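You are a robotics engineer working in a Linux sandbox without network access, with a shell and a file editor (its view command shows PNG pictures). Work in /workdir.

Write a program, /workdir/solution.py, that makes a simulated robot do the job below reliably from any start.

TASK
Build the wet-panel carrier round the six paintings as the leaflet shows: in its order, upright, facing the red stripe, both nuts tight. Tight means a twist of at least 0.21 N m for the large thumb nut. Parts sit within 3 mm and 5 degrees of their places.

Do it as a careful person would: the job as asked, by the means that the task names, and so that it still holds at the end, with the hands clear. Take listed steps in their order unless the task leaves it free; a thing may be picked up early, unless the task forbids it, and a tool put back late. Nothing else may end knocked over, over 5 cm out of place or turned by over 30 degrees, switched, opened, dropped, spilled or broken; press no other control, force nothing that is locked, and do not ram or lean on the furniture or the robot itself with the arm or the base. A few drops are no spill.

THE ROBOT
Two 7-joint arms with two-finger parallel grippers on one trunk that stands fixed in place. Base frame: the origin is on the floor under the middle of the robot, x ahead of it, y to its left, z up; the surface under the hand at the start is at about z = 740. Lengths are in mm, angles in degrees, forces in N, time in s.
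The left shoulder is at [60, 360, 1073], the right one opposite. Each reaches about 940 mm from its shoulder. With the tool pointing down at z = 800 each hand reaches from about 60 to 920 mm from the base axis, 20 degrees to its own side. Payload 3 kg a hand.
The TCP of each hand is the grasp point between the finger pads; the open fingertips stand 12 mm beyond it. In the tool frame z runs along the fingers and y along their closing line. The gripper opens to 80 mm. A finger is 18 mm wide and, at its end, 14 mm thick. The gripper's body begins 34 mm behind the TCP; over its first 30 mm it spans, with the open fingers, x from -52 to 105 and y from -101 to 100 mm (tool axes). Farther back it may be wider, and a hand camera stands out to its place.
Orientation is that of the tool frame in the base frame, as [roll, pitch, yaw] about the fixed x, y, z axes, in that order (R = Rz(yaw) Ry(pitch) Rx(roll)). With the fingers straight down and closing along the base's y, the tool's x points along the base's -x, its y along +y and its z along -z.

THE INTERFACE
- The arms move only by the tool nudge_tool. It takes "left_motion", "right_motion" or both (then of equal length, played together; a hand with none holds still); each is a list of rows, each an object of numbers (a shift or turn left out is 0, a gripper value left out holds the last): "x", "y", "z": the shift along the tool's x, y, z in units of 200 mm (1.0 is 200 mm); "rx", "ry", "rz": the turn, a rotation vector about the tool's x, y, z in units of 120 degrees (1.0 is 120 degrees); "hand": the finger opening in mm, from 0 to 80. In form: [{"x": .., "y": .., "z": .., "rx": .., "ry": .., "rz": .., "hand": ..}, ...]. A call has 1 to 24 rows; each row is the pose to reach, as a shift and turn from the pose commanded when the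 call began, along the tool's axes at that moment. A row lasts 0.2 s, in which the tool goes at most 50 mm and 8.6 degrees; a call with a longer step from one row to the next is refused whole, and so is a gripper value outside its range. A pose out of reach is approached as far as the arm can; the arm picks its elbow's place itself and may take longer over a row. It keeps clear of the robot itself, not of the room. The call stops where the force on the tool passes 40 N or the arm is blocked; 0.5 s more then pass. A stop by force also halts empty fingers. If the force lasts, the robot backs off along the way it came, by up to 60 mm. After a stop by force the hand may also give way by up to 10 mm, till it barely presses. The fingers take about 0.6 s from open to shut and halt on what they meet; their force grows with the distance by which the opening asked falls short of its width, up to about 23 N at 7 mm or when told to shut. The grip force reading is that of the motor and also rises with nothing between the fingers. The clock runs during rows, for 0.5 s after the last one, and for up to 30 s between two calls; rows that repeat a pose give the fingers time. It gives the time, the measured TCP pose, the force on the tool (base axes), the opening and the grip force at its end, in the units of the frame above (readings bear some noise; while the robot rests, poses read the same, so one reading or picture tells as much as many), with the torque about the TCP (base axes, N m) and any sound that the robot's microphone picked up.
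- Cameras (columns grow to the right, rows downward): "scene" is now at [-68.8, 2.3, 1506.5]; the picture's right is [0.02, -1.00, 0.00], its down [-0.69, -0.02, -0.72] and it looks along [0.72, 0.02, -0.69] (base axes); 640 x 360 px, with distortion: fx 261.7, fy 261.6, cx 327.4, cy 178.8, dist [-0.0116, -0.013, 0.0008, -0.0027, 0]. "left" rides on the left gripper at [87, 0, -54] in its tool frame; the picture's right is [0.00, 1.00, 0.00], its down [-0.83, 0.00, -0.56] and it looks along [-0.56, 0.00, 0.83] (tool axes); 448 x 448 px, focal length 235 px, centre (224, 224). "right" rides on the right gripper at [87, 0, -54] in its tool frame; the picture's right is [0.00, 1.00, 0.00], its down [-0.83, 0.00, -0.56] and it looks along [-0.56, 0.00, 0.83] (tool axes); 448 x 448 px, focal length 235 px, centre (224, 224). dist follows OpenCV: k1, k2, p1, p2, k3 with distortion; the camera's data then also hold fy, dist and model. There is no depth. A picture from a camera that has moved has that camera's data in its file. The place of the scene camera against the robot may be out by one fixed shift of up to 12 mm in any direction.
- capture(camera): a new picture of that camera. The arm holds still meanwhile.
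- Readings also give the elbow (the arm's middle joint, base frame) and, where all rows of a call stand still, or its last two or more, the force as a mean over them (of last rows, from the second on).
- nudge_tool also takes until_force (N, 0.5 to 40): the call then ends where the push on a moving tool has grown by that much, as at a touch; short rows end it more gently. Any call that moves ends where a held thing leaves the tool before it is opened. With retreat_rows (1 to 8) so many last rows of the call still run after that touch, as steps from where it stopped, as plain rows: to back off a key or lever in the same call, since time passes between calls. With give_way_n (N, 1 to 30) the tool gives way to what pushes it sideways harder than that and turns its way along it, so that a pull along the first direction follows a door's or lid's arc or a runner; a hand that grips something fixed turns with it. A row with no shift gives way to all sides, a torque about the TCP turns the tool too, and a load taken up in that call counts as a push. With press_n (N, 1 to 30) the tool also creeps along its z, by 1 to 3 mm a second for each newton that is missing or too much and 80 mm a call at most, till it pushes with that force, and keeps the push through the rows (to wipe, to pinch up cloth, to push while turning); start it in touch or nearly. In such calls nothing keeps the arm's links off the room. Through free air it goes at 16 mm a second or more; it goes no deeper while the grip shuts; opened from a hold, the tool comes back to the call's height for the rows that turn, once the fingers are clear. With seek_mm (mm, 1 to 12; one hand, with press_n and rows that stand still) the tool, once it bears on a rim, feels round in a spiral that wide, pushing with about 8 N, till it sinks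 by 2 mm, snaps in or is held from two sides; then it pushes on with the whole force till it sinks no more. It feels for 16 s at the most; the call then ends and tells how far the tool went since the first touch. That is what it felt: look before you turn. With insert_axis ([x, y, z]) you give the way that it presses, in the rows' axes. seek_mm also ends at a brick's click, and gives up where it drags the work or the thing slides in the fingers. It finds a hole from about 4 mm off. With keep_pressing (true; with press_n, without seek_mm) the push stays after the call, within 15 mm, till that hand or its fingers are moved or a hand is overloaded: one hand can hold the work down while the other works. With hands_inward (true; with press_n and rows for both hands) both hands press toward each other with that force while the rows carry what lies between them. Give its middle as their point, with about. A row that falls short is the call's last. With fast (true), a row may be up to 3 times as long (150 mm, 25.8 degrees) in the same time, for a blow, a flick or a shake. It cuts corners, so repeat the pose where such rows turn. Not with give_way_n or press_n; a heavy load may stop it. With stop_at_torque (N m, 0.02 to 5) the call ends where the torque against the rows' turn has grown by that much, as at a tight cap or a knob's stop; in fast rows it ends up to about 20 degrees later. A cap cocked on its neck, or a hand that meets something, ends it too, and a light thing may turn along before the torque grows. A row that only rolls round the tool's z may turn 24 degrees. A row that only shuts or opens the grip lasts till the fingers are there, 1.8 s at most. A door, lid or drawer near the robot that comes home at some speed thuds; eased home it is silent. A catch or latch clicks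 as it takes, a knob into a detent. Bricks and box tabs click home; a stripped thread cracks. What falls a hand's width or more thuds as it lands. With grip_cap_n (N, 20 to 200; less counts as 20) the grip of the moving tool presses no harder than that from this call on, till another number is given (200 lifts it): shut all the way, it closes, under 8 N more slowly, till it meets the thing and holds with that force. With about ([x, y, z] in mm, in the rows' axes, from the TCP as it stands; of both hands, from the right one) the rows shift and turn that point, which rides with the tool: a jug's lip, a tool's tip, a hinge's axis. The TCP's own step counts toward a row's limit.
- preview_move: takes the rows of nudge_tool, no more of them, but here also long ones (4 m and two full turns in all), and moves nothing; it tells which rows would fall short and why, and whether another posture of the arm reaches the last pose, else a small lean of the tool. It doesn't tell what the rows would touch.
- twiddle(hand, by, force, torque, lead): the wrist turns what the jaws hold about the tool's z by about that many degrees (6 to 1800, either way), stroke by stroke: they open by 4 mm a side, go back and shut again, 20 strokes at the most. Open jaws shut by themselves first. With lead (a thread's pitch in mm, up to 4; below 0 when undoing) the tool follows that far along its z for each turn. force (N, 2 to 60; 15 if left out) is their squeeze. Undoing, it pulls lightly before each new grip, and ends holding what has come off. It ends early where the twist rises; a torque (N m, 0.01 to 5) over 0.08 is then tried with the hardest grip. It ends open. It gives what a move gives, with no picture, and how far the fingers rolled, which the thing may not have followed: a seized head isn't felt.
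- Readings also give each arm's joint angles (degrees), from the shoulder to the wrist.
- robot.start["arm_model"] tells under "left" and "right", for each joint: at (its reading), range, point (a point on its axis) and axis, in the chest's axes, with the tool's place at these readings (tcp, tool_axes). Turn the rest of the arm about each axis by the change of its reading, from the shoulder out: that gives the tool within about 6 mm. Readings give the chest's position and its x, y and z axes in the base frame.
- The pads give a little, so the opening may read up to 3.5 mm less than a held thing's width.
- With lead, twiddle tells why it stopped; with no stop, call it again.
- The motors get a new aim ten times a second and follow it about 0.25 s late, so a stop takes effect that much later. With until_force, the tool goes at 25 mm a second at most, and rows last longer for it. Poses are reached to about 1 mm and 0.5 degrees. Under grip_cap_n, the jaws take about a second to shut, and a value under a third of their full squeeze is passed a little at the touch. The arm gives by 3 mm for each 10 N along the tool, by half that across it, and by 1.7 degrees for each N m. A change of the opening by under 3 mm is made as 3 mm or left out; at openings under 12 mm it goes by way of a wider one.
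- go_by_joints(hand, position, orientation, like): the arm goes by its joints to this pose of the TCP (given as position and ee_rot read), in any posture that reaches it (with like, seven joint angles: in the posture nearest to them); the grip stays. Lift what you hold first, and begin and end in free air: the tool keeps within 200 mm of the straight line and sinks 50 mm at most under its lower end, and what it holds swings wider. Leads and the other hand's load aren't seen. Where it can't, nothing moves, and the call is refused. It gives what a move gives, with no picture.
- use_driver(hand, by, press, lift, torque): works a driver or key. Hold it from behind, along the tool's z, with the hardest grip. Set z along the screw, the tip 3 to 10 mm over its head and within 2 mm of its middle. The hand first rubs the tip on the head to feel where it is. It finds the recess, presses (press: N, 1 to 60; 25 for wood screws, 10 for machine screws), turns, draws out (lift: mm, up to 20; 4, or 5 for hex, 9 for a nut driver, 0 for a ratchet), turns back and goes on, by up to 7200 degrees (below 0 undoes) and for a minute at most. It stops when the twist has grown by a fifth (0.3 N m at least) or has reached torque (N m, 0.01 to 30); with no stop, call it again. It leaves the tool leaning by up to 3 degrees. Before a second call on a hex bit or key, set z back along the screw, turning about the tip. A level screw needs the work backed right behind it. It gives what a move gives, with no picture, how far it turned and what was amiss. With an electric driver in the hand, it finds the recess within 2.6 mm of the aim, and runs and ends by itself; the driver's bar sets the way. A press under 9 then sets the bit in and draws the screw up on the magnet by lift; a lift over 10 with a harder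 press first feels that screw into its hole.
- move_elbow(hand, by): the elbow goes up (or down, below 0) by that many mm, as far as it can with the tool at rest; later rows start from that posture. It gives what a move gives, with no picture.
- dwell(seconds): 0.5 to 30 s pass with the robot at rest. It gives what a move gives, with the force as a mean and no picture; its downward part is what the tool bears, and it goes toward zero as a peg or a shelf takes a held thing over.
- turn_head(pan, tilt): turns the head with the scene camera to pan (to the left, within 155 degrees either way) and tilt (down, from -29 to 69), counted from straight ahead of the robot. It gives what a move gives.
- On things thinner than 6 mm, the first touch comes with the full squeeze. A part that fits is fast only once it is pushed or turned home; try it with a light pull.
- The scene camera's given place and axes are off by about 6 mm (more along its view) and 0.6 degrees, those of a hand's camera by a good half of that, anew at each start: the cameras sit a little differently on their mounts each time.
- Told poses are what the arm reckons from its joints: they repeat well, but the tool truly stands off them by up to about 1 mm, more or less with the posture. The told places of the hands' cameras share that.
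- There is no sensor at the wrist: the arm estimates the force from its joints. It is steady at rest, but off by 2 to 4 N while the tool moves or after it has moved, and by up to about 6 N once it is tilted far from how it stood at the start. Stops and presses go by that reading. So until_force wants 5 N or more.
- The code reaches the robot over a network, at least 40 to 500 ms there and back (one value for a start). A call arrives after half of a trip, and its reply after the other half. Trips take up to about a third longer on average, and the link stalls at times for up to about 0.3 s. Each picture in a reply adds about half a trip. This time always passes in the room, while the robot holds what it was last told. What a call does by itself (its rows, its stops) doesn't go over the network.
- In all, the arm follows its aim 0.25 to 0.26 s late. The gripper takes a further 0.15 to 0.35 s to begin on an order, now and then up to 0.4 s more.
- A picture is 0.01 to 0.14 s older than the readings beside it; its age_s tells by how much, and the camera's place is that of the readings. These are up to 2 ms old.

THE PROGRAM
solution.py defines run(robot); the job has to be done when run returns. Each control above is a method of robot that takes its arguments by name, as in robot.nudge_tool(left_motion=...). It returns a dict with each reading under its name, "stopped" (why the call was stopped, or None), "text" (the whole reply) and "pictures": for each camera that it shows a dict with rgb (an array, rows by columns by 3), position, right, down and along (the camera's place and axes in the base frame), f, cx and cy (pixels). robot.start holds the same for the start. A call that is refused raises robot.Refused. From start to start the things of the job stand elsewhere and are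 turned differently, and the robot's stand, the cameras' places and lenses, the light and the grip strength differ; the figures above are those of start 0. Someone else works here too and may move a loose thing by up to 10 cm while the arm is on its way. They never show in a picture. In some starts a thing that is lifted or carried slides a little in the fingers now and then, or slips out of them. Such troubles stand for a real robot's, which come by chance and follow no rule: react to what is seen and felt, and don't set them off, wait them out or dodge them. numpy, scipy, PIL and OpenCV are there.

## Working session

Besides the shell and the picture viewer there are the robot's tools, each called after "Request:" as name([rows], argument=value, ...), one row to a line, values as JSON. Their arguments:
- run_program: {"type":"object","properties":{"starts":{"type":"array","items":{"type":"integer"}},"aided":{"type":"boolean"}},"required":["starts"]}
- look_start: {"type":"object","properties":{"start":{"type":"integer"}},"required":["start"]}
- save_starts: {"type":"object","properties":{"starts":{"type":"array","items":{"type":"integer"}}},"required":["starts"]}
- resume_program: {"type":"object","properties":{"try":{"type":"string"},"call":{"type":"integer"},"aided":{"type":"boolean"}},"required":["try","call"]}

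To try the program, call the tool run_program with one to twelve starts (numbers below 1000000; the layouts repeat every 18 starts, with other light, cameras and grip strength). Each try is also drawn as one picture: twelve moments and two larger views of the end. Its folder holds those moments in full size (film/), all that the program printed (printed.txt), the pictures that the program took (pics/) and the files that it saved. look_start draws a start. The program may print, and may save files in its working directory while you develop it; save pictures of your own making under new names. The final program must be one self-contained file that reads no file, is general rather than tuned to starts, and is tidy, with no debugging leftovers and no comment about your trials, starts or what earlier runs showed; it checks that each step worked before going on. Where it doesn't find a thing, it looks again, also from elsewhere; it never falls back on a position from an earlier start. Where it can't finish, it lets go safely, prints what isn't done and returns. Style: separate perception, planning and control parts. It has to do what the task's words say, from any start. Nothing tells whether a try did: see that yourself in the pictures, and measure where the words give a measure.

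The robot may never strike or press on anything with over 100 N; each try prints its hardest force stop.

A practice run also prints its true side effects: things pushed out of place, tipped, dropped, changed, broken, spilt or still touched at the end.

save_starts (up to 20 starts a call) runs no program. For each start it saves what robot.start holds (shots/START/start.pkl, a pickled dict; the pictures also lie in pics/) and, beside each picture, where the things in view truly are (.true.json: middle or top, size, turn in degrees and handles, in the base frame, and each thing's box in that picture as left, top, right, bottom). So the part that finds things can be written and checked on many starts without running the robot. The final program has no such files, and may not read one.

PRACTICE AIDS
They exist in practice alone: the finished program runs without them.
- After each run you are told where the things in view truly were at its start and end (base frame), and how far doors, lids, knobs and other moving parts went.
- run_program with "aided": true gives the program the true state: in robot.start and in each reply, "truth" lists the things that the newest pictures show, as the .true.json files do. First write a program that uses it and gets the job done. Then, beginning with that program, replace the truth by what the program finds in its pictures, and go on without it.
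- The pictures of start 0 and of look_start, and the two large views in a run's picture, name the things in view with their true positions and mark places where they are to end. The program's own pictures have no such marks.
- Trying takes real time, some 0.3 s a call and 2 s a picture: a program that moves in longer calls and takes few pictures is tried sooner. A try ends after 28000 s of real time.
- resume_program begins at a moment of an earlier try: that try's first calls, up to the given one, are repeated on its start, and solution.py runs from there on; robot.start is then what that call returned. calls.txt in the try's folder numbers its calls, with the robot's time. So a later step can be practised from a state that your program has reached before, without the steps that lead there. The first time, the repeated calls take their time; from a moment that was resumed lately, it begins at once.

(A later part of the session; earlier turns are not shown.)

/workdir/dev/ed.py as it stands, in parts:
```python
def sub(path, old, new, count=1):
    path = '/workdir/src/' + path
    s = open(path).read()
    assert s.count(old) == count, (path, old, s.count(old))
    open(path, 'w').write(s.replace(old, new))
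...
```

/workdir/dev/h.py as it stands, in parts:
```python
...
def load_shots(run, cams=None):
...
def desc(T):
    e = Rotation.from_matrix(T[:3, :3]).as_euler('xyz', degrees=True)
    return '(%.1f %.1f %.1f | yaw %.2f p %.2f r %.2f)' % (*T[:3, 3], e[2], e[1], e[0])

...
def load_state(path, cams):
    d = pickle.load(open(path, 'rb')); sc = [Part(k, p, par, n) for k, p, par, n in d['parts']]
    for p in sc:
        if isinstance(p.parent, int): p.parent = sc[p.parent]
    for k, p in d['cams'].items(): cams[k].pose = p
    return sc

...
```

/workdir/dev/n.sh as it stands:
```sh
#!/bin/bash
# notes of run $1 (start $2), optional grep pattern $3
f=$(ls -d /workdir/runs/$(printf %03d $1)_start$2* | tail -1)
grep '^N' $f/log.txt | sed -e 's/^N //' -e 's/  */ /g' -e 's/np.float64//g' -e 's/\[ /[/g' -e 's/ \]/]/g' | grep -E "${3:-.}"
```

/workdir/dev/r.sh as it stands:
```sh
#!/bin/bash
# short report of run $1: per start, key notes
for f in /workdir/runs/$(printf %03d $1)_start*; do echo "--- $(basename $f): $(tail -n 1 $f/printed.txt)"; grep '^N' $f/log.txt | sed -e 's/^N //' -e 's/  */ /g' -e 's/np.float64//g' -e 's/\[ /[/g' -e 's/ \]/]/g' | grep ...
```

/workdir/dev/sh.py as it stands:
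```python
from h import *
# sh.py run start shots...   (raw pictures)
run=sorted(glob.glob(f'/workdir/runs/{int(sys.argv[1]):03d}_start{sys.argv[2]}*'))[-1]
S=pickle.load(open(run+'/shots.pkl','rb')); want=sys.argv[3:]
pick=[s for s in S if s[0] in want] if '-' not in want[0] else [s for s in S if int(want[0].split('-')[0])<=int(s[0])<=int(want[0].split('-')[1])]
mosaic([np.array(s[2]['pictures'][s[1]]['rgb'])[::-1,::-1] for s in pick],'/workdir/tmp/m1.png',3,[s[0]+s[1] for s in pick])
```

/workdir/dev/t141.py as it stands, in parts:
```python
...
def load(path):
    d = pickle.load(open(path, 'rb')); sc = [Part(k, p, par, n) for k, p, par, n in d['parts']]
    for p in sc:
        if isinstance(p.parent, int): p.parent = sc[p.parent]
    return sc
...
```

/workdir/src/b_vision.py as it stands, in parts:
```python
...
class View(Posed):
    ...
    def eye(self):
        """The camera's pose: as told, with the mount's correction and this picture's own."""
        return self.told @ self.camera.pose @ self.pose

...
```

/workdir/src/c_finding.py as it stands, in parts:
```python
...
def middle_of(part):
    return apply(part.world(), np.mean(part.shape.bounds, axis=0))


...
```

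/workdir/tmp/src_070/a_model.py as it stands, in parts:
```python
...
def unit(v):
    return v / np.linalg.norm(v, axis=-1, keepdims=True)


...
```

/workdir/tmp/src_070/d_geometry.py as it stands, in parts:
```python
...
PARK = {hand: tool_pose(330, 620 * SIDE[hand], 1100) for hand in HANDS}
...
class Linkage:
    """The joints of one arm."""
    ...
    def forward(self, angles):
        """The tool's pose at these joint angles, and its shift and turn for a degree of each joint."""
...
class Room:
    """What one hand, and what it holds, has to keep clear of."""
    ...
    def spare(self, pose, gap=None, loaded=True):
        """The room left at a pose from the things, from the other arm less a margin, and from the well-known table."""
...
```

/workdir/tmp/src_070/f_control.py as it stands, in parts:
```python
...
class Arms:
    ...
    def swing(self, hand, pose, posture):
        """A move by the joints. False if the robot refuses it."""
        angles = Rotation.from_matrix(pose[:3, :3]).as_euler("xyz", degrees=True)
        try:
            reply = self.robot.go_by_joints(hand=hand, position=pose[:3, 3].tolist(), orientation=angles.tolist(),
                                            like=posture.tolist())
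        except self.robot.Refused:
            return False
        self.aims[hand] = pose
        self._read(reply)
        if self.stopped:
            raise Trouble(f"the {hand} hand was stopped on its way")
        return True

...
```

```bash
cd /workdir/dev; grep -n 'linkage\|Linkage' t136.py | head -5; cat > t152.py <<'EOF'
from h import *
st=pickle.load(open(sorted(glob.glob('/workdir/shots/*/start.pkl'))[0],'rb'))
chest=np.eye(4); chest[:3,:3],chest[:3,3]=np.transpose(st['chest axes']),st['chest position']
L=Linkage(st['arm_model']['left'],chest)
a=np.array([-42,-32,-2,146,-1,67,-43.]); b=np.array([54,38,0,89,0,52,54.])
A,B=L.forward(a)[0][:3,3],L.forward(b)[0][:3,3]
V,cams=load_shots('/workdir/runs/071_start230'); sc=load_state('/workdir/runs/071_start230/c572.pkl',cams)
room=Room('left',sc,PARK,{'left':26,'right':37})
for s in np.linspace(0,1,21):
    T=L.forward(a+s*(b-a))[0]; p=T[:3,3]; u=unit(B-A); print('%.2f'%s,desc(T),'dev %.0f'%np.linalg.norm(np.cross(p-A,u)),'spare %.0f'%room.spare(T))
print(desc(L.forward(np.array([26,22,1,108,-2,57,35.]))[0]))
print([(p.name,middle_of(p).round()) for p in sc if p.kind in('nut','handle')])
EOF
python t152.py
```

```text
4:LK={h:Linkage(S0['arm_model'][h],chest) for h in HANDS}
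0.00 (326.3 618.4 1095.4 | yaw -179.73 p -0.64 r -179.20) dev 0 spare 50
0.05 (361.8 606.6 1096.5 | yaw -179.69 p -0.69 r -179.40) dev 33 spare 50
0.10 (397.3 590.7 1096.6 | yaw -179.67 p -0.70 r -179.60) dev 66 spare 50
0.15 (432.3 570.4 1095.4 | yaw -179.65 p -0.69 r -179.78) dev 97 spare 50
0.20 (466.4 545.8 1093.0 | yaw -179.65 p -0.64 r -179.96) dev 127 spare 50
0.25 (498.9 516.8 1089.4 | yaw -179.65 p -0.57 r 179.89) dev 154 spare 50
0.30 (529.2 483.5 1084.6 | yaw -179.66 p -0.48 r 179.76) dev 178 spare 50
0.35 (556.8 446.1 1078.7 | yaw -179.68 p -0.36 r 179.65) dev 199 spare 50
0.40 (581.1 404.8 1071.5 | yaw -179.70 p -0.23 r 179.58) dev 216 spare 50
0.45 (601.5 360.0 1063.1 | yaw -179.73 p -0.10 r 179.53) dev 228 spare 50
0.50 (617.6 312.1 1053.6 | yaw -179.76 p 0.04 r 179.52) dev 236 spare 50
0.55 (629.0 261.4 1042.9 | yaw -179.80 p 0.18 r 179.54) dev 238 spare 50
0.60 (635.2 208.6 1031.1 | yaw -179.83 p 0.32 r 179.59) dev 235 spare 50
0.65 (635.8 154.3 1018.2 | yaw -179.87 p 0.44 r 179.67) dev 226 spare 50
0.70 (630.7 99.0 1004.2 | yaw -179.90 p 0.54 r 179.78) dev 211 spare 50
0.75 (619.7 43.5 989.3 | yaw -179.93 p 0.62 r 179.92) dev 190 spare 50
0.80 (602.7 -11.6 973.3 | yaw -179.96 p 0.68 r -179.93) dev 164 spare 40
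0.85 (579.6 -65.4 956.4 | yaw -179.98 p 0.71 r -179.76) dev 131 spare 50
0.90 (550.6 -117.3 938.7 | yaw -179.99 p 0.70 r -179.57) dev 92 spare 50
0.95 (515.9 -166.7 920.1 | yaw 180.00 p 0.66 r -179.38) dev 49 spare 50
1.00 (475.8 -212.7 900.7 | yaw 179.99 p 0.59 r -179.19) dev 0 spare 50
(600.3 89.2 935.4 | yaw -172.93 p -5.07 r 175.02)
[('handle', array([656.,  77., 897.])), ('nut', array([558.,  51., 890.])), ('nut', array([ 474., -208.,  747.]))]
```

```bash
cd /workdir; grep -c -i 'refus' runs/07*/log.txt runs/06[34]*/log.txt | grep -v ':0' | head; grep -h -i 'refus' runs/0[67]*/log.txt | cut -c1-200 | head -5; dev/n.sh 71 226 'plan|sight floor' | cut -c1-200; cd dev; python sh.py 71 226 113 122 131
```

```text
runs/070_start215/log.txt:2
runs/070_start216/log.txt:1
runs/071_start225/log.txt:1
runs/063_start198/log.txt:1
  #290 REFUSED go_by_joints it found no way there; nothing moved
  #282 REFUSED go_by_joints it found no way there; nothing moved
  #186 REFUSED go_by_joints it found no way there; nothing moved
  #315 REFUSED go_by_joints it found no way there; nothing moved
  #394 REFUSED go_by_joints it found no way there; nothing moved
plan [('bar', [-66, -356, 2]), ('floor', [-140, -75, -40])]
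sight floor base [-0.4 -0.3 0.2] own [0.85 163.38] T d[0.5 1.2 -0.5] yaw -0.5 tilt 0
sight floor base [-0.1 -0.3 -0.2] own [0.85 155.04] T d[1.3 1.2 -0.5] yaw 0.3 tilt 0
sight floor base [0. -0.2 0.] own [0.84 164.22] T d[1.5 1.2 -0.5] yaw 0.2 tilt 0
sight floor base [-0.4 0.8 -0.6] own [0.83 156.16] T d[0.4 0.3 -0.5] yaw -0.1 tilt 0
sight floor base [0.4 0.1 -0.] own [0.82 163.55] T d[0.5 0.7 -0.5] yaw -0.1 tilt 0
sight floor base [-0.2 -0. 0.] own [0.83 166.45] T d[0.7 1.3 -0.5] yaw 0.4 tilt 0
sight floor base [-0.2 0.2 0.] own [0.83 164.54] T d[0.4 1.2 -0.5] yaw 0.4 tilt 0
sight floor base [0.5 -0.7 0.3] own [0.83 164.24] T d[1.1 0.8 -0.5] yaw 0.4 tilt 0
```

View /workdir/tmp/m1.png

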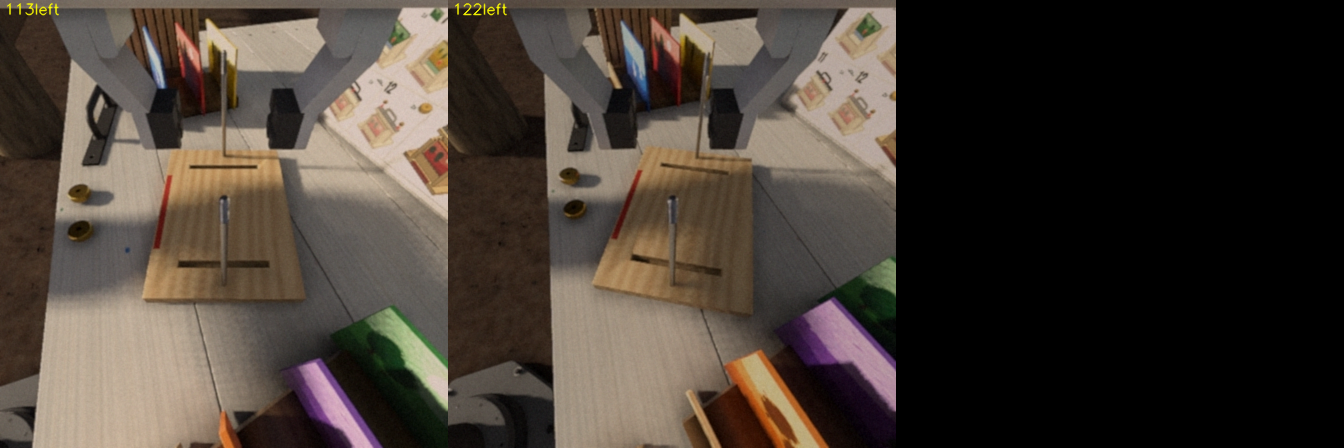

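```bash
cd /workdir/dev; python - <<'EOF'
from ed import *
sub('f_control.py', '''        """A move by the joints. False if the robot refuses it."""
''', '''        """A move by the joints. False if the robot refuses it.

        Where it would bulge far out the robot takes a way of its own, so a wide swing is made in two halves.
        """
        halfway = (self.angles[hand] + posture) / 2
        middle = self.linkages[hand].forward(halfway)[0]
        if np.linalg.norm((middle - (self.tools[hand] + pose) / 2)[:3, 3]) > 160:
            return self.swing(hand, middle, halfway) and self.swing(hand, pose, posture)
''')
EOF
cd ..; dev/mk.sh dev/y.py dev/nofasten.py
```

```text
(no output)
```

Request:
run_program(starts=[227,232,233,234,235,236,237,238,239,240,241,242], aided=true)

```text
start 227: the program ran to its end; ended at 1607 s after 1004 calls; force stops 0; side effects: none; picture: runs/072_start227/film.png
truly, at the start (base frame, mm): carrier floor middle [709.0, 200.0, 816.0], turned -117.0 degrees; grooved end wall middle [747.0, 634.0, 805.0], turned -86.0 degrees; plywood guard middle [552.0, 476.0, 763.0], turned -86.0 degrees; grooved end wall middle [672.0, -232.0, 805.0], turned 78.0 degrees; plywood guard middle [665.0, -66.0, 763.0], turned -105.0 degrees; landscape painting middle [761.0, -92.0, 795.0], turned -105.0 degrees; landscape painting middle [592.0, 479.0, 795.0], turned -86.0 degrees; landscape painting middle [819.0, -108.0, 795.0], turned -105.0 degrees; landscape painting middle [712.0, 488.0, 795.0], turned -86.0 degrees; landscape painting middle [703.0, -77.0, 795.0], turned -105.0 degrees; landscape painting middle [652.0, 483.0, 795.0], turned -86.0 degrees; clamping bar middle [527.0, 147.0, 746.0], turned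 -97.0 degrees; carrying handle middle [435.0, 486.0, 767.0], turned -99.0 degrees; large thumb nut middle [451.0, -9.0, 747.0], turned -138.0 degrees; large thumb nut middle [454.0, 165.0, 747.0], turned -14.0 degrees; mortised block middle [672.0, -232.0, 748.0], turned -102.0 degrees
truly, at the end (base frame, mm): carrier floor middle [606.0, 153.0, 816.0], turned -118.0 degrees; grooved end wall middle [642.0, 222.0, 804.0], turned -118.0 degrees; plywood guard middle [662.0, 123.0, 773.0], turned -118.0 degrees; grooved end wall middle [569.0, 84.0, 804.0], turned 62.0 degrees; plywood guard middle [551.0, 182.0, 773.0], turned -118.0 degrees; landscape painting middle [646.0, 131.0, 805.0], turned -118.0 degrees; landscape painting middle [629.0, 140.0, 805.0], turned -118.0 degrees; landscape painting middle [614.0, 148.0, 805.0], turned -118.0 degrees; landscape painting middle [598.0, 157.0, 805.0], turned -118.0 degrees; landscape painting middle [582.0, 166.0, 805.0], turned -118.0 degrees; landscape painting middle [566.0, 174.0, 805.0], turned -118.0 degrees; clamping bar middle [606.0, 153.0, 865.0], turned 62.0 degrees; carrying handle middle [605.0, 153.0, 898.0], turned 62.0 degrees; large thumb nut middle [558.0, 64.0, 890.0], turned -120.0 degrees; large thumb nut middle [654.0, 242.0, 890.0], turned -132.0 degrees
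Trouble: the right hand was stopped on its way
Trouble: the wall isn't where it was
Trouble: the left hand was stopped on its way
The carrier is built and both nuts are tight.

start 232: the program ran to its end; ended at 1639 s after 974 calls; force stops 0; side effects: none; picture: runs/072_start232/film.png
truly, at the start (base frame, mm): carrier floor middle [634.0, 46.0, 816.0], turned 61.0 degrees; grooved end wall middle [661.0, 486.0, 805.0], turned -111.0 degrees; plywood guard middle [443.0, 289.0, 763.0], turned -81.0 degrees; grooved end wall middle [573.0, -381.0, 805.0], turned 102.0 degrees; plywood guard middle [483.0, -195.0, 763.0], turned -91.0 degrees; landscape painting middle [583.0, -197.0, 795.0], turned -91.0 degrees; landscape painting middle [482.0, 295.0, 795.0], turned -81.0 degrees; landscape painting middle [643.0, -198.0, 795.0], turned -91.0 degrees; landscape painting middle [601.0, 315.0, 795.0], turned -81.0 degrees; landscape painting middle [523.0, -195.0, 795.0], turned -91.0 degrees; landscape painting middle [541.0, 305.0, 795.0], turned -81.0 degrees; clamping bar middle [384.0, -154.0, 746.0], turned -73.0 degrees; carrying handle middle [359.0, 224.0, 767.0], turned 75.0 degrees; large thumb nut middle [422.0, -309.0, 747.0], turned -121.0 degrees; large thumb nut middle [537.0, -314.0, 747.0], turned 87.0 degrees; slotted drying block middle [522.0, 302.0, 750.0], turned -81.0 degrees
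truly, at the end (base frame, mm): carrier floor middle [634.0, 45.0, 816.0], turned 61.0 degrees; grooved end wall middle [596.0, -23.0, 804.0], turned 61.0 degrees; grooved end wall middle [672.0, 113.0, 804.0], turned -119.0 degrees; plywood guard middle [579.0, 76.0, 773.0], turned 61.0 degrees; landscape painting middle [595.0, 66.0, 805.0], turned 61.0 degrees; landscape painting middle [611.0, 58.0, 805.0], turned 61.0 degrees; landscape painting middle [626.0, 49.0, 805.0], turned 61.0 degrees; landscape painting middle [674.0, 23.0, 805.0], turned 61.0 degrees; clamping bar middle [635.0, 44.0, 865.0], turned -119.0 degrees; carrying handle middle [635.0, 44.0, 898.0], turned 61.0 degrees; large thumb nut middle [683.0, 133.0, 890.0], turned 70.0 degrees; large thumb nut middle [585.0, -43.0, 890.0], turned 57.0 degrees
Trouble: the wall doesn't go in
Trouble: the wall doesn't go in
Trouble: the left hand was stopped on its way
Trouble: the left hand was stopped on its way
The carrier is built and both nuts are tight.

start 233: the program ran to its end; ended at 1290 s after 843 calls; force stops 1, the hardest at 40 N; side effects: none; picture: runs/072_start233/film.png
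truly, at the start (base frame, mm): carrier floor middle [711.0, 80.0, 816.0], turned -143.0 degrees; grooved end wall middle [751.0, 508.0, 805.0], turned -112.0 degrees; plywood guard middle [605.0, 380.0, 763.0], turned -106.0 degrees; grooved end wall middle [615.0, -327.0, 805.0], turned 86.0 degrees; plywood guard middle [615.0, -180.0, 763.0], turned -91.0 degrees; landscape painting middle [715.0, -182.0, 795.0], turned -91.0 degrees; landscape painting middle [644.0, 369.0, 795.0], turned -106.0 degrees; landscape painting middle [775.0, -183.0, 795.0], turned -91.0 degrees; landscape painting middle [759.0, 335.0, 795.0], turned -106.0 degrees; landscape painting middle [655.0, -181.0, 795.0], turned -91.0 degrees; landscape painting middle [701.0, 352.0, 795.0], turned -106.0 degrees; clamping bar middle [501.0, 82.0, 746.0], turned -83.0 degrees; carrying handle middle [496.0, 377.0, 767.0], turned -111.0 degrees; large thumb nut middle [422.0, 180.0, 747.0], turned -18.0 degrees; large thumb nut middle [514.0, -84.0, 747.0], turned 77.0 degrees; slotted drying block middle [695.0, -181.0, 750.0], turned -91.0 degrees
truly, at the end (base frame, mm): carrier floor middle [692.0, 54.0, 816.0], turned -143.0 degrees; grooved end wall middle [754.0, 102.0, 804.0], turned -143.0 degrees; grooved end wall middle [629.0, 7.0, 804.0], turned 37.0 degrees; plywood guard middle [653.0, 104.0, 773.0], turned -143.0 degrees; landscape painting middle [719.0, 18.0, 805.0], turned -142.0 degrees; landscape painting middle [686.0, 61.0, 805.0], turned -143.0 degrees; landscape painting middle [675.0, 76.0, 805.0], turned -143.0 degrees; landscape painting middle [664.0, 90.0, 805.0], turned -143.0 degrees; clamping bar middle [692.0, 54.0, 865.0], turned 37.0 degrees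; carrying handle middle [691.0, 54.0, 898.0], turned 37.0 degrees; large thumb nut middle [772.0, 115.0, 890.0], turned -152.0 degrees; large thumb nut middle [611.0, -6.0, 890.0], turned 69.0 degrees
Trouble: the guard doesn't show in the fingers
Trouble: the left hand fell short
Trouble: the nut doesn't show in the fingers
The carrier is built and both nuts are tight.

start 234: the program ran to its end; ended at 1203 s after 764 calls; force stops 0; side effects: none; picture: runs/072_start234/film.png
truly, at the start (base frame, mm): carrier floor middle [806.0, 86.0, 816.0], turned 127.0 degrees; grooved end wall middle [729.0, 466.0, 805.0], turned -104.0 degrees; plywood guard middle [673.0, 336.0, 763.0], turned -91.0 degrees; grooved end wall middle [711.0, -326.0, 805.0], turned 100.0 degrees; plywood guard middle [729.0, -160.0, 763.0], turned -104.0 degrees; landscape painting middle [826.0, -184.0, 795.0], turned -104.0 degrees; landscape painting middle [713.0, 335.0, 795.0], turned -91.0 degrees; landscape painting middle [884.0, -199.0, 795.0], turned -104.0 degrees; landscape painting middle [833.0, 334.0, 795.0], turned -91.0 degrees; landscape painting middle [767.0, -170.0, 795.0], turned -104.0 degrees; landscape painting middle [773.0, 335.0, 795.0], turned -91.0 degrees; clamping bar middle [611.0, 39.0, 746.0], turned 90.0 degrees; carrying handle middle [596.0, 371.0, 767.0], turned 81.0 degrees; large thumb nut middle [584.0, -196.0, 747.0], turned 55.0 degrees; large thumb nut middle [599.0, -294.0, 747.0], turned -66.0 degrees; mortised block middle [711.0, -326.0, 748.0], turned -80.0 degrees
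truly, at the end (base frame, mm): carrier floor middle [668.0, 36.0, 816.0], turned 168.0 degrees; grooved end wall middle [592.0, 52.0, 804.0], turned -12.0 degrees; grooved end wall middle [744.0, 19.0, 804.0], turned 168.0 degrees; plywood guard middle [655.0, -26.0, 773.0], turned 168.0 degrees; landscape painting middle [658.0, -8.0, 805.0], turned 168.0 degrees; landscape painting middle [662.0, 9.0, 805.0], turned 168.0 degrees; landscape painting middle [677.0, 80.0, 805.0], turned 168.0 degrees; clamping bar middle [668.0, 36.0, 865.0], turned 168.0 degrees; carrying handle middle [668.0, 36.0, 898.0], turned 168.0 degrees; large thumb nut middle [766.0, 14.0, 890.0], turned -140.0 degrees; large thumb nut middle [569.0, 58.0, 890.0], turned -125.0 degrees
Trouble: the right hand was stopped on its way
The carrier is built and both nuts are tight.

start 235: the program ran to its end; ended at 981 s after 656 calls; force stops 0; side effects: none; picture: runs/072_start235/film.png
truly, at the start (base frame, mm): carrier floor middle [658.0, 95.0, 816.0], turned 97.0 degrees; grooved end wall middle [660.0, 536.0, 805.0], turned -95.0 degrees; plywood guard middle [646.0, 385.0, 763.0], turned -85.0 degrees; grooved end wall middle [753.0, -344.0, 805.0], turned 73.0 degrees; plywood guard middle [559.0, -164.0, 763.0], turned -98.0 degrees; landscape painting middle [658.0, -178.0, 795.0], turned -98.0 degrees; landscape painting middle [686.0, 389.0, 795.0], turned -85.0 degrees; landscape painting middle [717.0, -185.0, 795.0], turned -98.0 degrees; landscape painting middle [805.0, 399.0, 795.0], turned -85.0 degrees; landscape painting middle [598.0, -170.0, 795.0], turned -98.0 degrees; landscape painting middle [745.0, 394.0, 795.0], turned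 -85.0 degrees; clamping bar middle [481.0, 116.0, 746.0], turned 78.0 degrees; carrying handle middle [501.0, 411.0, 767.0], turned -71.0 degrees; large thumb nut middle [830.0, 113.0, 747.0], turned -69.0 degrees; large thumb nut middle [820.0, -162.0, 747.0], turned 163.0 degrees; slotted drying block middle [638.0, -175.0, 750.0], turned -98.0 degrees
truly, at the end (base frame, mm): carrier floor middle [659.0, 95.0, 816.0], turned 97.0 degrees; grooved end wall middle [668.0, 17.0, 804.0], turned 97.0 degrees; grooved end wall middle [648.0, 172.0, 804.0], turned -83.0 degrees; plywood guard middle [596.0, 86.0, 773.0], turned 97.0 degrees; landscape painting middle [614.0, 88.0, 805.0], turned 97.0 degrees; landscape painting middle [632.0, 92.0, 805.0], turned 97.0 degrees; landscape painting middle [650.0, 93.0, 805.0], turned 97.0 degrees; landscape painting middle [703.0, 99.0, 805.0], turned 97.0 degrees; clamping bar middle [659.0, 95.0, 865.0], turned 98.0 degrees; carrying handle middle [659.0, 95.0, 898.0], turned -83.0 degrees; large thumb nut middle [646.0, 195.0, 890.0], turned 124.0 degrees; large thumb nut middle [671.0, -6.0, 890.0], turned 75.0 degrees
Trouble: the nut isn't where it was
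The carrier is built and both nuts are tight.

start 236: the program ran to its end; ended at 1832 s after 1110 calls; force stops 0; side effects: none; picture: runs/072_start236/film.png
truly, at the start (base frame, mm): carrier floor middle [723.0, 98.0, 816.0], turned -75.0 degrees; grooved end wall middle [749.0, 513.0, 805.0], turned -84.0 degrees; plywood guard middle [646.0, 388.0, 763.0], turned -96.0 degrees; grooved end wall middle [795.0, -314.0, 805.0], turned 79.0 degrees; plywood guard middle [651.0, -197.0, 763.0], turned -64.0 degrees; landscape painting middle [741.0, -153.0, 795.0], turned -64.0 degrees; landscape painting middle [686.0, 384.0, 795.0], turned -96.0 degrees; landscape painting middle [795.0, -127.0, 795.0], turned -64.0 degrees; landscape painting middle [805.0, 371.0, 795.0], turned -96.0 degrees; landscape painting middle [687.0, -179.0, 795.0], turned -64.0 degrees; landscape painting middle [745.0, 377.0, 795.0], turned -96.0 degrees; clamping bar middle [561.0, 181.0, 746.0], turned -96.0 degrees; carrying handle middle [536.0, 543.0, 767.0], turned 96.0 degrees; large thumb nut middle [514.0, 10.0, 747.0], turned 165.0 degrees; large thumb nut middle [647.0, -348.0, 747.0], turned 27.0 degrees; slotted drying block middle [723.0, -162.0, 750.0], turned -64.0 degrees
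truly, at the end (base frame, mm): 
Trouble: the left hand was stopped on its way
Trouble: the right hand was stopped on its way
Trouble: the left hand was stopped on its way
Trouble: the fingers missed the floor
Trouble: the fingers missed the floor
Trouble: the fingers missed the floor
Trouble: the fingers missed the floor
Trouble: the fingers missed the floor
Not done: nut, tightening the nuts

start 237: the program ran to its end; ended at 1227 s after 917 calls; force stops 0; side effects: none; picture: runs/072_start237/film.png
truly, at the start (base frame, mm): carrier floor middle [631.0, 11.0, 816.0], turned 9.0 degrees; grooved end wall middle [589.0, 406.0, 805.0], turned -77.0 degrees; plywood guard middle [553.0, 224.0, 763.0], turned -81.0 degrees; grooved end wall middle [513.0, -439.0, 805.0], turned 66.0 degrees; plywood guard middle [567.0, -238.0, 763.0], turned -81.0 degrees; landscape painting middle [666.0, -222.0, 795.0], turned -81.0 degrees; landscape painting middle [593.0, 230.0, 795.0], turned -81.0 degrees; landscape painting middle [725.0, -213.0, 795.0], turned -81.0 degrees; landscape painting middle [712.0, 248.0, 795.0], turned -81.0 degrees; landscape painting middle [607.0, -231.0, 795.0], turned -81.0 degrees; landscape painting middle [652.0, 239.0, 795.0], turned -81.0 degrees; clamping bar middle [433.0, -4.0, 746.0], turned -92.0 degrees; carrying handle middle [470.0, 300.0, 767.0], turned 88.0 degrees; large thumb nut middle [508.0, -143.0, 747.0], turned 0.0 degrees; large thumb nut middle [629.0, -510.0, 747.0], turned 38.0 degrees; slotted drying block middle [633.0, 236.0, 750.0], turned -81.0 degrees
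truly, at the end (base frame, mm): carrier floor middle [652.0, 12.0, 816.0], turned 9.0 degrees; grooved end wall middle [729.0, 23.0, 804.0], turned -171.0 degrees; grooved end wall middle [575.0, 0.0, 804.0], turned 9.0 degrees; plywood guard middle [660.0, -51.0, 773.0], turned 9.0 degrees; landscape painting middle [644.0, 57.0, 805.0], turned 9.0 degrees; landscape painting middle [648.0, 38.0, 805.0], turned 9.0 degrees; landscape painting middle [653.0, 3.0, 805.0], turned 9.0 degrees; landscape painting middle [657.0, -14.0, 805.0], turned 9.0 degrees; landscape painting middle [660.0, -33.0, 805.0], turned 9.0 degrees; clamping bar middle [652.0, 12.0, 865.0], turned -171.0 degrees; carrying handle middle [652.0, 12.0, 898.0], turned 8.0 degrees; large thumb nut middle [752.0, 27.0, 890.0], turned 144.0 degrees; large thumb nut middle [552.0, -4.0, 890.0], turned 48.0 degrees; mortised block middle [515.0, -438.0, 748.0], turned -113.0 degrees
Trouble: the wall doesn't go in
Trouble: the wall doesn't go in
The carrier is built and both nuts are tight.

start 238: the program ran to its end; ended at 1026 s after 698 calls; force stops 0; side effects: none; picture: runs/072_start238/film.png
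truly, at the start (base frame, mm): carrier floor middle [781.0, 146.0, 816.0], turned -102.0 degrees; grooved end wall middle [711.0, 580.0, 805.0], turned -113.0 degrees; plywood guard middle [682.0, 405.0, 763.0], turned -74.0 degrees; grooved end wall middle [777.0, -272.0, 805.0], turned 87.0 degrees; plywood guard middle [606.0, -149.0, 763.0], turned -70.0 degrees; landscape painting middle [700.0, -114.0, 795.0], turned -70.0 degrees; landscape painting middle [720.0, 416.0, 795.0], turned -74.0 degrees; landscape painting middle [756.0, -94.0, 795.0], turned -70.0 degrees; landscape painting middle [835.0, 450.0, 795.0], turned -74.0 degrees; landscape painting middle [643.0, -135.0, 795.0], turned -70.0 degrees; landscape painting middle [778.0, 433.0, 795.0], turned -74.0 degrees; clamping bar middle [549.0, 131.0, 746.0], turned 90.0 degrees; carrying handle middle [485.0, 363.0, 767.0], turned -88.0 degrees; large thumb nut middle [638.0, 179.0, 747.0], turned -124.0 degrees; large thumb nut middle [883.0, -157.0, 747.0], turned 98.0 degrees; slotted drying block middle [681.0, -121.0, 750.0], turned -70.0 degrees
truly, at the end (base frame, mm): carrier floor middle [643.0, 143.0, 816.0], turned -143.0 degrees; grooved end wall middle [705.0, 190.0, 804.0], turned -143.0 degrees; plywood guard middle [681.0, 93.0, 773.0], turned -143.0 degrees; grooved end wall middle [580.0, 96.0, 804.0], turned 37.0 degrees; plywood guard middle [605.0, 193.0, 773.0], turned -143.0 degrees; landscape painting middle [670.0, 107.0, 805.0], turned -143.0 degrees; landscape painting middle [659.0, 122.0, 805.0], turned -143.0 degrees; landscape painting middle [648.0, 136.0, 805.0], turned -143.0 degrees; landscape painting middle [637.0, 150.0, 805.0], turned -143.0 degrees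; landscape painting middle [626.0, 165.0, 805.0], turned -143.0 degrees; landscape painting middle [616.0, 179.0, 805.0], turned -143.0 degrees; clamping bar middle [643.0, 143.0, 865.0], turned 37.0 degrees; carrying handle middle [642.0, 143.0, 898.0], turned 37.0 degrees; large thumb nut middle [723.0, 204.0, 890.0], turned 94.0 degrees; large thumb nut middle [562.0, 82.0, 890.0], turned 40.0 degrees
The carrier is built and both nuts are tight.

start 239: the program ran to its end; ended at 1407 s after 901 calls; force stops 0; side effects: none; picture: runs/072_start239/film.png
truly, at the start (base frame, mm): carrier floor middle [729.0, 33.0, 816.0], turned -177.0 degrees; grooved end wall middle [694.0, 482.0, 805.0], turned -97.0 degrees; plywood guard middle [674.0, 332.0, 763.0], turned -93.0 degrees; grooved end wall middle [806.0, -361.0, 805.0], turned 92.0 degrees; plywood guard middle [748.0, -196.0, 763.0], turned -86.0 degrees; landscape painting middle [847.0, -189.0, 795.0], turned -86.0 degrees; landscape painting middle [714.0, 330.0, 795.0], turned -93.0 degrees; landscape painting middle [907.0, -184.0, 795.0], turned -86.0 degrees; landscape painting middle [834.0, 323.0, 795.0], turned -93.0 degrees; landscape painting middle [788.0, -193.0, 795.0], turned -86.0 degrees; landscape painting middle [774.0, 326.0, 795.0], turned -93.0 degrees; clamping bar middle [520.0, -121.0, 746.0], turned -77.0 degrees; carrying handle middle [615.0, 281.0, 767.0], turned -93.0 degrees; large thumb nut middle [549.0, 183.0, 747.0], turned -10.0 degrees; large thumb nut middle [542.0, 76.0, 747.0], turned -165.0 degrees; slotted drying block middle [754.0, 328.0, 750.0], turned -93.0 degrees
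truly, at the end (base frame, mm): carrier floor middle [689.0, 60.0, 816.0], turned -178.0 degrees; grooved end wall middle [767.0, 63.0, 804.0], turned -178.0 degrees; grooved end wall middle [611.0, 56.0, 804.0], turned 2.0 degrees; plywood guard middle [686.0, 123.0, 773.0], turned -178.0 degrees; landscape painting middle [690.0, 15.0, 805.0], turned -177.0 degrees; landscape painting middle [690.0, 33.0, 805.0], turned -178.0 degrees; landscape painting middle [689.0, 51.0, 805.0], turned -178.0 degrees; landscape painting middle [688.0, 69.0, 805.0], turned -178.0 degrees; landscape painting middle [687.0, 86.0, 805.0], turned -178.0 degrees; landscape painting middle [688.0, 105.0, 805.0], turned -178.0 degrees; clamping bar middle [515.0, -122.0, 746.0], turned -79.0 degrees; carrying handle middle [615.0, 281.0, 767.0], turned -93.0 degrees; large thumb nut middle [549.0, 183.0, 747.0], turned -10.0 degrees; large thumb nut middle [507.0, 66.0, 747.0], turned -165.0 degrees
Trouble: the guard sticks in its grooves
Trouble: the guard doesn't show in the fingers
Trouble: the bar has been moved
Trouble: the bar has been moved
Trouble: the bar has been moved
Trouble: the bar has been moved
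Trouble: the bar has been moved
Trouble: the bar has been moved
Not done: bar, handle, nut, tightening the nuts

start 240: the program ran to its end; ended at 1355 s after 852 calls; force stops 0; side effects: none; picture: runs/072_start240/film.png
truly, at the start (base frame, mm): carrier floor middle [642.0, 29.0, 816.0], turned 4.0 degrees; grooved end wall middle [632.0, 439.0, 805.0], turned -54.0 degrees; plywood guard middle [687.0, 234.0, 763.0], turned -100.0 degrees; grooved end wall middle [702.0, -440.0, 805.0], turned 100.0 degrees; plywood guard middle [472.0, -198.0, 763.0], turned -97.0 degrees; landscape painting middle [571.0, -209.0, 795.0], turned -97.0 degrees; landscape painting middle [727.0, 228.0, 795.0], turned -100.0 degrees; landscape painting middle [631.0, -216.0, 795.0], turned -97.0 degrees; landscape painting middle [845.0, 208.0, 795.0], turned -100.0 degrees; landscape painting middle [512.0, -202.0, 795.0], turned -97.0 degrees; landscape painting middle [786.0, 218.0, 795.0], turned -100.0 degrees; clamping bar middle [450.0, 63.0, 746.0], turned -91.0 degrees; carrying handle middle [511.0, 276.0, 767.0], turned 93.0 degrees; large thumb nut middle [583.0, -368.0, 747.0], turned 123.0 degrees; large thumb nut middle [814.0, -307.0, 747.0], turned -82.0 degrees; slotted drying block middle [552.0, -207.0, 750.0], turned -97.0 degrees
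truly, at the end (base frame, mm): carrier floor middle [660.0, 4.0, 816.0], turned -7.0 degrees; grooved end wall middle [738.0, -6.0, 804.0], turned 173.0 degrees; grooved end wall middle [583.0, 14.0, 804.0], turned -7.0 degrees; landscape painting middle [667.0, 48.0, 805.0], turned -7.0 degrees; landscape painting middle [665.0, 30.0, 805.0], turned -7.0 degrees; landscape painting middle [656.0, -23.0, 805.0], turned -7.0 degrees; landscape painting middle [655.0, -41.0, 805.0], turned -7.0 degrees; clamping bar middle [660.0, 4.0, 865.0], turned 173.0 degrees; carrying handle middle [660.0, 4.0, 898.0], turned -8.0 degrees; large thumb nut middle [560.0, 17.0, 890.0], turned 115.0 degrees; large thumb nut middle [761.0, -9.0, 890.0], turned 47.0 degrees
Trouble: the right hand was stopped on its way
Trouble: the left hand was stopped on its way
The carrier is built and both nuts are tight.

start 241: the program ran to its end; ended at 1004 s after 670 calls; force stops 0; side effects: none; picture: runs/072_start241/film.png
truly, at the start (base frame, mm): carrier floor middle [737.0, 54.0, 816.0], turned -173.0 degrees; grooved end wall middle [713.0, 529.0, 805.0], turned -89.0 degrees; plywood guard middle [730.0, 319.0, 763.0], turned -59.0 degrees; grooved end wall middle [661.0, -354.0, 805.0], turned 111.0 degrees; plywood guard middle [681.0, -184.0, 763.0], turned -90.0 degrees; landscape painting middle [781.0, -184.0, 795.0], turned -90.0 degrees; landscape painting middle [764.0, 339.0, 795.0], turned -59.0 degrees; landscape painting middle [841.0, -184.0, 795.0], turned -90.0 degrees; landscape painting middle [867.0, 401.0, 795.0], turned -59.0 degrees; landscape painting middle [721.0, -184.0, 795.0], turned -90.0 degrees; landscape painting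 middle [815.0, 370.0, 795.0], turned -59.0 degrees; clamping bar middle [560.0, 100.0, 746.0], turned -90.0 degrees; carrying handle middle [497.0, 198.0, 767.0], turned 95.0 degrees; large thumb nut middle [577.0, -145.0, 747.0], turned 17.0 degrees; large thumb nut middle [492.0, -283.0, 747.0], turned -7.0 degrees; mortised block middle [661.0, -354.0, 748.0], turned -69.0 degrees
truly, at the end (base frame, mm): carrier floor middle [659.0, 27.0, 816.0], turned -172.0 degrees; grooved end wall middle [736.0, 38.0, 804.0], turned -172.0 degrees; grooved end wall middle [582.0, 16.0, 804.0], turned 8.0 degrees; plywood guard middle [651.0, 90.0, 773.0], turned -172.0 degrees; landscape painting middle [665.0, -18.0, 805.0], turned -172.0 degrees; landscape painting middle [657.0, 36.0, 805.0], turned -172.0 degrees; landscape painting middle [656.0, 54.0, 805.0], turned -172.0 degrees; landscape painting middle [654.0, 71.0, 805.0], turned -172.0 degrees; clamping bar middle [659.0, 26.0, 865.0], turned 8.0 degrees; carrying handle middle [659.0, 27.0, 898.0], turned -172.0 degrees; large thumb nut middle [759.0, 41.0, 890.0], turned -155.0 degrees; large thumb nut middle [559.0, 14.0, 890.0], turned -46.0 degrees
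The carrier is built and both nuts are tight.

start 242: the program ran to its end; ended at 1066 s after 681 calls; force stops 0; side effects: none; picture: runs/072_start242/film.png
truly, at the start (base frame, mm): carrier floor middle [798.0, 53.0, 816.0], turned -175.0 degrees; grooved end wall middle [734.0, 507.0, 805.0], turned -107.0 degrees; plywood guard middle [684.0, 339.0, 763.0], turned -94.0 degrees; grooved end wall middle [706.0, -345.0, 805.0], turned 65.0 degrees; plywood guard middle [729.0, -156.0, 763.0], turned -88.0 degrees; landscape painting middle [829.0, -152.0, 795.0], turned -88.0 degrees; landscape painting middle [724.0, 336.0, 795.0], turned -94.0 degrees; landscape painting middle [889.0, -150.0, 795.0], turned -88.0 degrees; landscape painting middle [844.0, 327.0, 795.0], turned -94.0 degrees; landscape painting middle [769.0, -154.0, 795.0], turned -88.0 degrees; landscape painting middle [784.0, 332.0, 795.0], turned -94.0 degrees; clamping bar middle [563.0, 143.0, 746.0], turned -106.0 degrees; carrying handle middle [583.0, 481.0, 767.0], turned 88.0 degrees; large thumb nut middle [469.0, 74.0, 747.0], turned -99.0 degrees; large thumb nut middle [511.0, -41.0, 747.0], turned -62.0 degrees; mortised block middle [706.0, -345.0, 748.0], turned -115.0 degrees
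truly, at the end (base frame, mm): carrier floor middle [698.0, 55.0, 816.0], turned -164.0 degrees; grooved end wall middle [773.0, 75.0, 804.0], turned -164.0 degrees; grooved end wall middle [623.0, 34.0, 804.0], turned 16.0 degrees; landscape painting middle [710.0, 11.0, 805.0], turned -165.0 degrees; landscape painting middle [690.0, 80.0, 805.0], turned -165.0 degrees; landscape painting middle [686.0, 98.0, 805.0], turned -165.0 degrees; clamping bar middle [698.0, 54.0, 865.0], turned 15.0 degrees; carrying handle middle [698.0, 54.0, 898.0], turned -165.0 degrees; large thumb nut middle [795.0, 82.0, 890.0], turned 95.0 degrees; large thumb nut middle [600.0, 28.0, 890.0], turned -92.0 degrees
The carrier is built and both nuts are tight.
```

```bash
cd /workdir; cp -r src tmp/src_072; dev/n.sh 72 236 | grep -A40 'choice handle' | grep -v '^hold\|^over' | cut -c1-230 | head -70
```

```text
== choice handle left 0.3 (0, 0) call 616
sight handle base [-0.3 -0.1 0.1] own [0.82 87.06] T d[0.4 0. 1.3] yaw -0.3 tilt 0
along handle 0.3
lowered handle 0.4 0.2
seat handle [(0.94, [0.0, 0.1]), (0.84, [0.3, -0.3]), (0.15, [17.9, -4.2])]
confirm handle 0.3 T d[-0.1 -0.7 1.3] yaw -0.5 tilt 0
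== choice nut right 0.3 (0, 0) call 646
sight nut base [-0.5 -0.5 0.] own [0.87 21.83] T d[-0.9 0.3 0.] yaw 27.0 tilt 0
!!!! trouble the right hand was stopped on its way ['assemble', 'start_nut', 'reach', 'travel', 'move']
survey [] ['floor', (0.74)] ['rack', (0.92)] ['rack', (0.91)] ['stand', (0.92)] ['stand', (0.94)] ['nut', (0.87)] ['nut', (0.87)]
 [('floor', 664, 74, -99), ('rack', 724, -161, -63), ('rack', 725, 380, -96), ('stand', 796, -313, 79), ('stand', 748, 514, -84), ('nut', 651, -348, 0), ('nut', 514, 11, 0), ('leaflet', 967, 148, -86)] [array([3.29, 0. , 2.73, -0.
fallen nut True views 4 None [650. -348. 747.] tilt 0 [(36, 0.86), (36, 0.86)] [] T d[-0.5 -0.1 -0.] yaw -5.0 tilt 0
== choice nut right 0.3 (0, 0) call 730
sight nut base [0.3 -0.4 0.] own [0.86 21.81] T d[-0.8 0.3 -0.] yaw -5.0 tilt 0
nut 0 0.4 0.4
nutmiss [0.7 -0.6 0.4] 0.1
== choice nut left 0.4 (0, 0) call 758
sight nut base [-0.3 0.2 0.] own [0.87 21.4] T d[0.1 -1. 0.] yaw -15.0 tilt 0
!!!! trouble the left hand was stopped on its way ['assemble', 'start_nut', 'reach', 'travel', 'move']
survey [] ['rack', (0.83)] ['stand', (0.84)] ['floor', (0.73)] ['rack', (0.92)] ['rack', (0.91)] ['stand', (0.93)] ['stand', (0.94)] ['nut', (0.13)] nut 0.66 ['located', (0.71), (38.9)]
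 [('floor', 664, 73, -99), ('rack', 724, -161, -63), ('rack', 725, 380, -96), ('stand', 796, -313, 79), ('stand', 748, 514, -84), ('nut', 532, 39, 0), ('leaflet', 967, 148, -86)] [array([3.29, 0. , 2.73, -0.09, -0.16, -0.14]), arr
fallen nut True views 4 None [532. 39. 743.] tilt 0 [(25, 0.79), (24, 0.78)] [] 
plan [('floor', [0, 0, 12])]
sight floor base [0.4 0.1 -0.] own [0.68 57.69] 
!!!! trouble the fingers missed the floor ['prepare', 'drag_floor', 'close_on']
survey [] ['floor', (0.72)] ['rack', (0.91)] ['rack', (0.9)] ['stand', (0.92)] ['stand', (0.92)] ['nut', (0.77)]
 [('floor', 664, 73, -99), ('rack', 724, -161, -63), ('rack', 725, 380, -96), ('stand', 796, -313, 79), ('stand', 748, 514, -84), ('nut', 532, 39, 0), ('leaflet', 967, 148, -86)] [array([3.29, 0. , 2.73, -0.09, -0.16, -0.14]), arr
```

```bash
cd /workdir; dev/n.sh 72 239 'trouble|loose|survey|sight bar|choice|fallen|rescue|plan' | cut -c1-260 | head -60
```

```text
survey [] floor 0.88 rack 0.73 rack 0.63 handle 0.84 bar 0.65 stand 0.88 stand 0.6 nut 0.77 nut 0.71 [np.float32(0.41), np.float32(0.8)] leaflet 0.58
plan [('nut', [-35, -10, 0]), ('floor', [-40, 25, 0]), ('rack', [-85, -6, 0])]
== choice wall left 2.4 (-90, 2) call 120
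== choice wall right 2.4 (90, 2) call 149
== choice guard right 3.4 (0, 1.5) call 210
loose bar 0.43
loose bar 0.34
!!!! trouble the guard sticks in its grooves ['assemble', 'seat_panel', 'slide_down']
fallen guard True views 12 None [610. -301. 742.] tilt 90 [(122, 0.96), (122, 0.96)] [array([-0.08, -0.02, -0.04, 0.02])] T d[0.9 -0.4 -0.] yaw 0.5 tilt 90
survey [] ['floor', (0.78)] ['rack', (0.8)] ['rack', (0.73)] ['handle', (0.87)] ['bar', (0.69)] ['stand', (0.96)] ['stand', (0.9)] ['nut', (0.85)] ['nut', (0.77)]
fallen guard True views 4 None [610. -302. 742.] tilt 90 [(71, 0.83), (69, 0.82)] [array([-0.04, -0.04, -0.08, 0.04])] T d[0.9 0.7 -0.] yaw 0.6 tilt 90
== rescue call 337 Carry ('right', '(469.90 289.14 742.00 | yaw 0.00 p -0.00 r 90.00)')
fallen guard True views 4 None [471. 272. 742.] tilt 90 [(32, 0.64), (32, 0.64)] [array([0.06, -0.06, -0.06, -0.06])] T d[-0.6 -0.2 -0.] yaw 0.3 tilt 90
== rescue call 369 Carry ('left', '(524.90 361.14 776.00 | yaw -80.00 p 0.00 r 180.00)')
fallen guard True views 4 None [525. 361. 758.] tilt 0 [(112, 0.82), (112, 0.82)] [array([-0.94, -1.06, 0.94, 0.94])] T d[-0.9 0.2 -0.] yaw 0.2 tilt 180
== choice guard left 0.3 (180, 0) call 401
== choice guard left 3.8 (180, 2) call 436
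== choice purple painting right 1.0 (0, 0) call 481
== choice blue painting left 1.0 (0, 0) call 522
== choice green painting right 0.5 (0, 0) call 558
== choice yellow painting left 1.1 (0, 0) call 596
== choice orange painting right 0.4 (0, 0) call 646
== choice red painting left 0.4 (0, 0) call 684
== choice bar right 0.3 (0, 0) call 721
sight bar base [0.4 1. -0.] own [0.63 62.76] T d[0.9 -0.1 0.] yaw -0.0 tilt 0
!!!! trouble the bar has been moved ['assemble', 'take', 'close_on', 'check_along']
== choice bar right 0.3 (0, 0) call 735
sight bar base [0.3 0.8 -0.3] own [0.64 62.77] T d[1.8 -0.2 0.] yaw 0.3 tilt 0
!!!! trouble the bar has been moved ['assemble', 'take', 'close_on', 'check_along']
survey [] ['rack', (0.57)] ['bar', (0.59)] ['stand', (0.66)] ['handle', (0.84)] ['nut', (0.74)] ['nut', (0.91)] ['handle', (0.88)] ['stand', (0.87)] ['nut', (0.85)] ['floor', (0.78)] ['rack', (0.94)] ['rack', (0.85)] ['handle', (0.88)] ['bar', (0.69)] ['stand'
== choice bar right 0.3 (0, 0) call 799
sight bar base [-0.5 1. -0.1] own [0.63 62.95] T d[1.1 0.2 0.] yaw -0.2 tilt 0
!!!! trouble the bar has been moved ['assemble', 'take', 'close_on', 'check_along']
== choice bar right 0.3 (0, 0) call 811
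sight bar base [-0. 0.9 -0.2] own [0.6 62.87] T d[0.9 0.4 0.] yaw -0.0 tilt 0
!!!! trouble the bar has been moved ['assemble', 'take', 'close_on', 'check_along']
survey [] ['floor', (0.79)] ['rack', (0.93)] ['rack', (0.86)] ['handle', (0.88)] ['bar', (0.68)] ['stand', (0.95)] ['stand', (0.9)] ['nut', (0.83)] ['nut', (0.75)] bar 0.67 ['located', (0.68), (205.33)]
== choice bar right 0.3 (0, 0) call 875
sight bar base [-0.5 1.1 0.] own [0.61 62.89] T d[1.8 -0.3 0.] yaw 0.2 tilt 0
!!!! trouble the bar has been moved ['assemble', 'take', 'close_on', 'check_along']
== choice bar right 0.3 (0, 0) call 887
sight bar base [0.1 0.9 -0.4] own [0.62 62.84] T d[1.7 -0.2 0.] yaw 0.6 tilt 0
!!!! trouble the bar has been moved ['assemble', 'take', 'close_on', 'check_along']
```

```bash
cd /workdir; dev/n.sh 72 239 'along' | head -3; dev/r.sh 72 '^along' | grep -v '^---' | awk '{print $2,$3}' | sort -k2 -n | tail -12 | tr '\n' ';'; grep -n 'capture' runs/072_start239/log.txt | awk '$2>="#721" && $2<="#735"' | head; cd dev; python sh.py 72 239 721-735; cp ../tmp/m1.png ../tmp/m2.png; n=$(grep -n 'N plan' ../runs/072_start236/log.txt | sed -n 2p | cut -d: -f1); head -$n ../runs/072_start236/log.txt | grep capture | tail -4
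```

```text
along bar 48.0
!!!! trouble the bar has been moved ['assemble', 'take', 'close_on', 'check_along']
along bar 60.0
bar 0.7;bar 0.7;bar 0.9;bar 1.0;handle 1.0;bar 1.1;bar 36.0;bar 36.0;bar 48.0;bar 48.0;bar 48.0;bar 60.0;848:  #721 capture left shot 123
857:  #727 capture right shot 124
862:  #732 capture right shot 125
  #832 capture left shot 155
  #836 capture left shot 156
  #840 capture left shot 157
  #844 capture left shot 158
```

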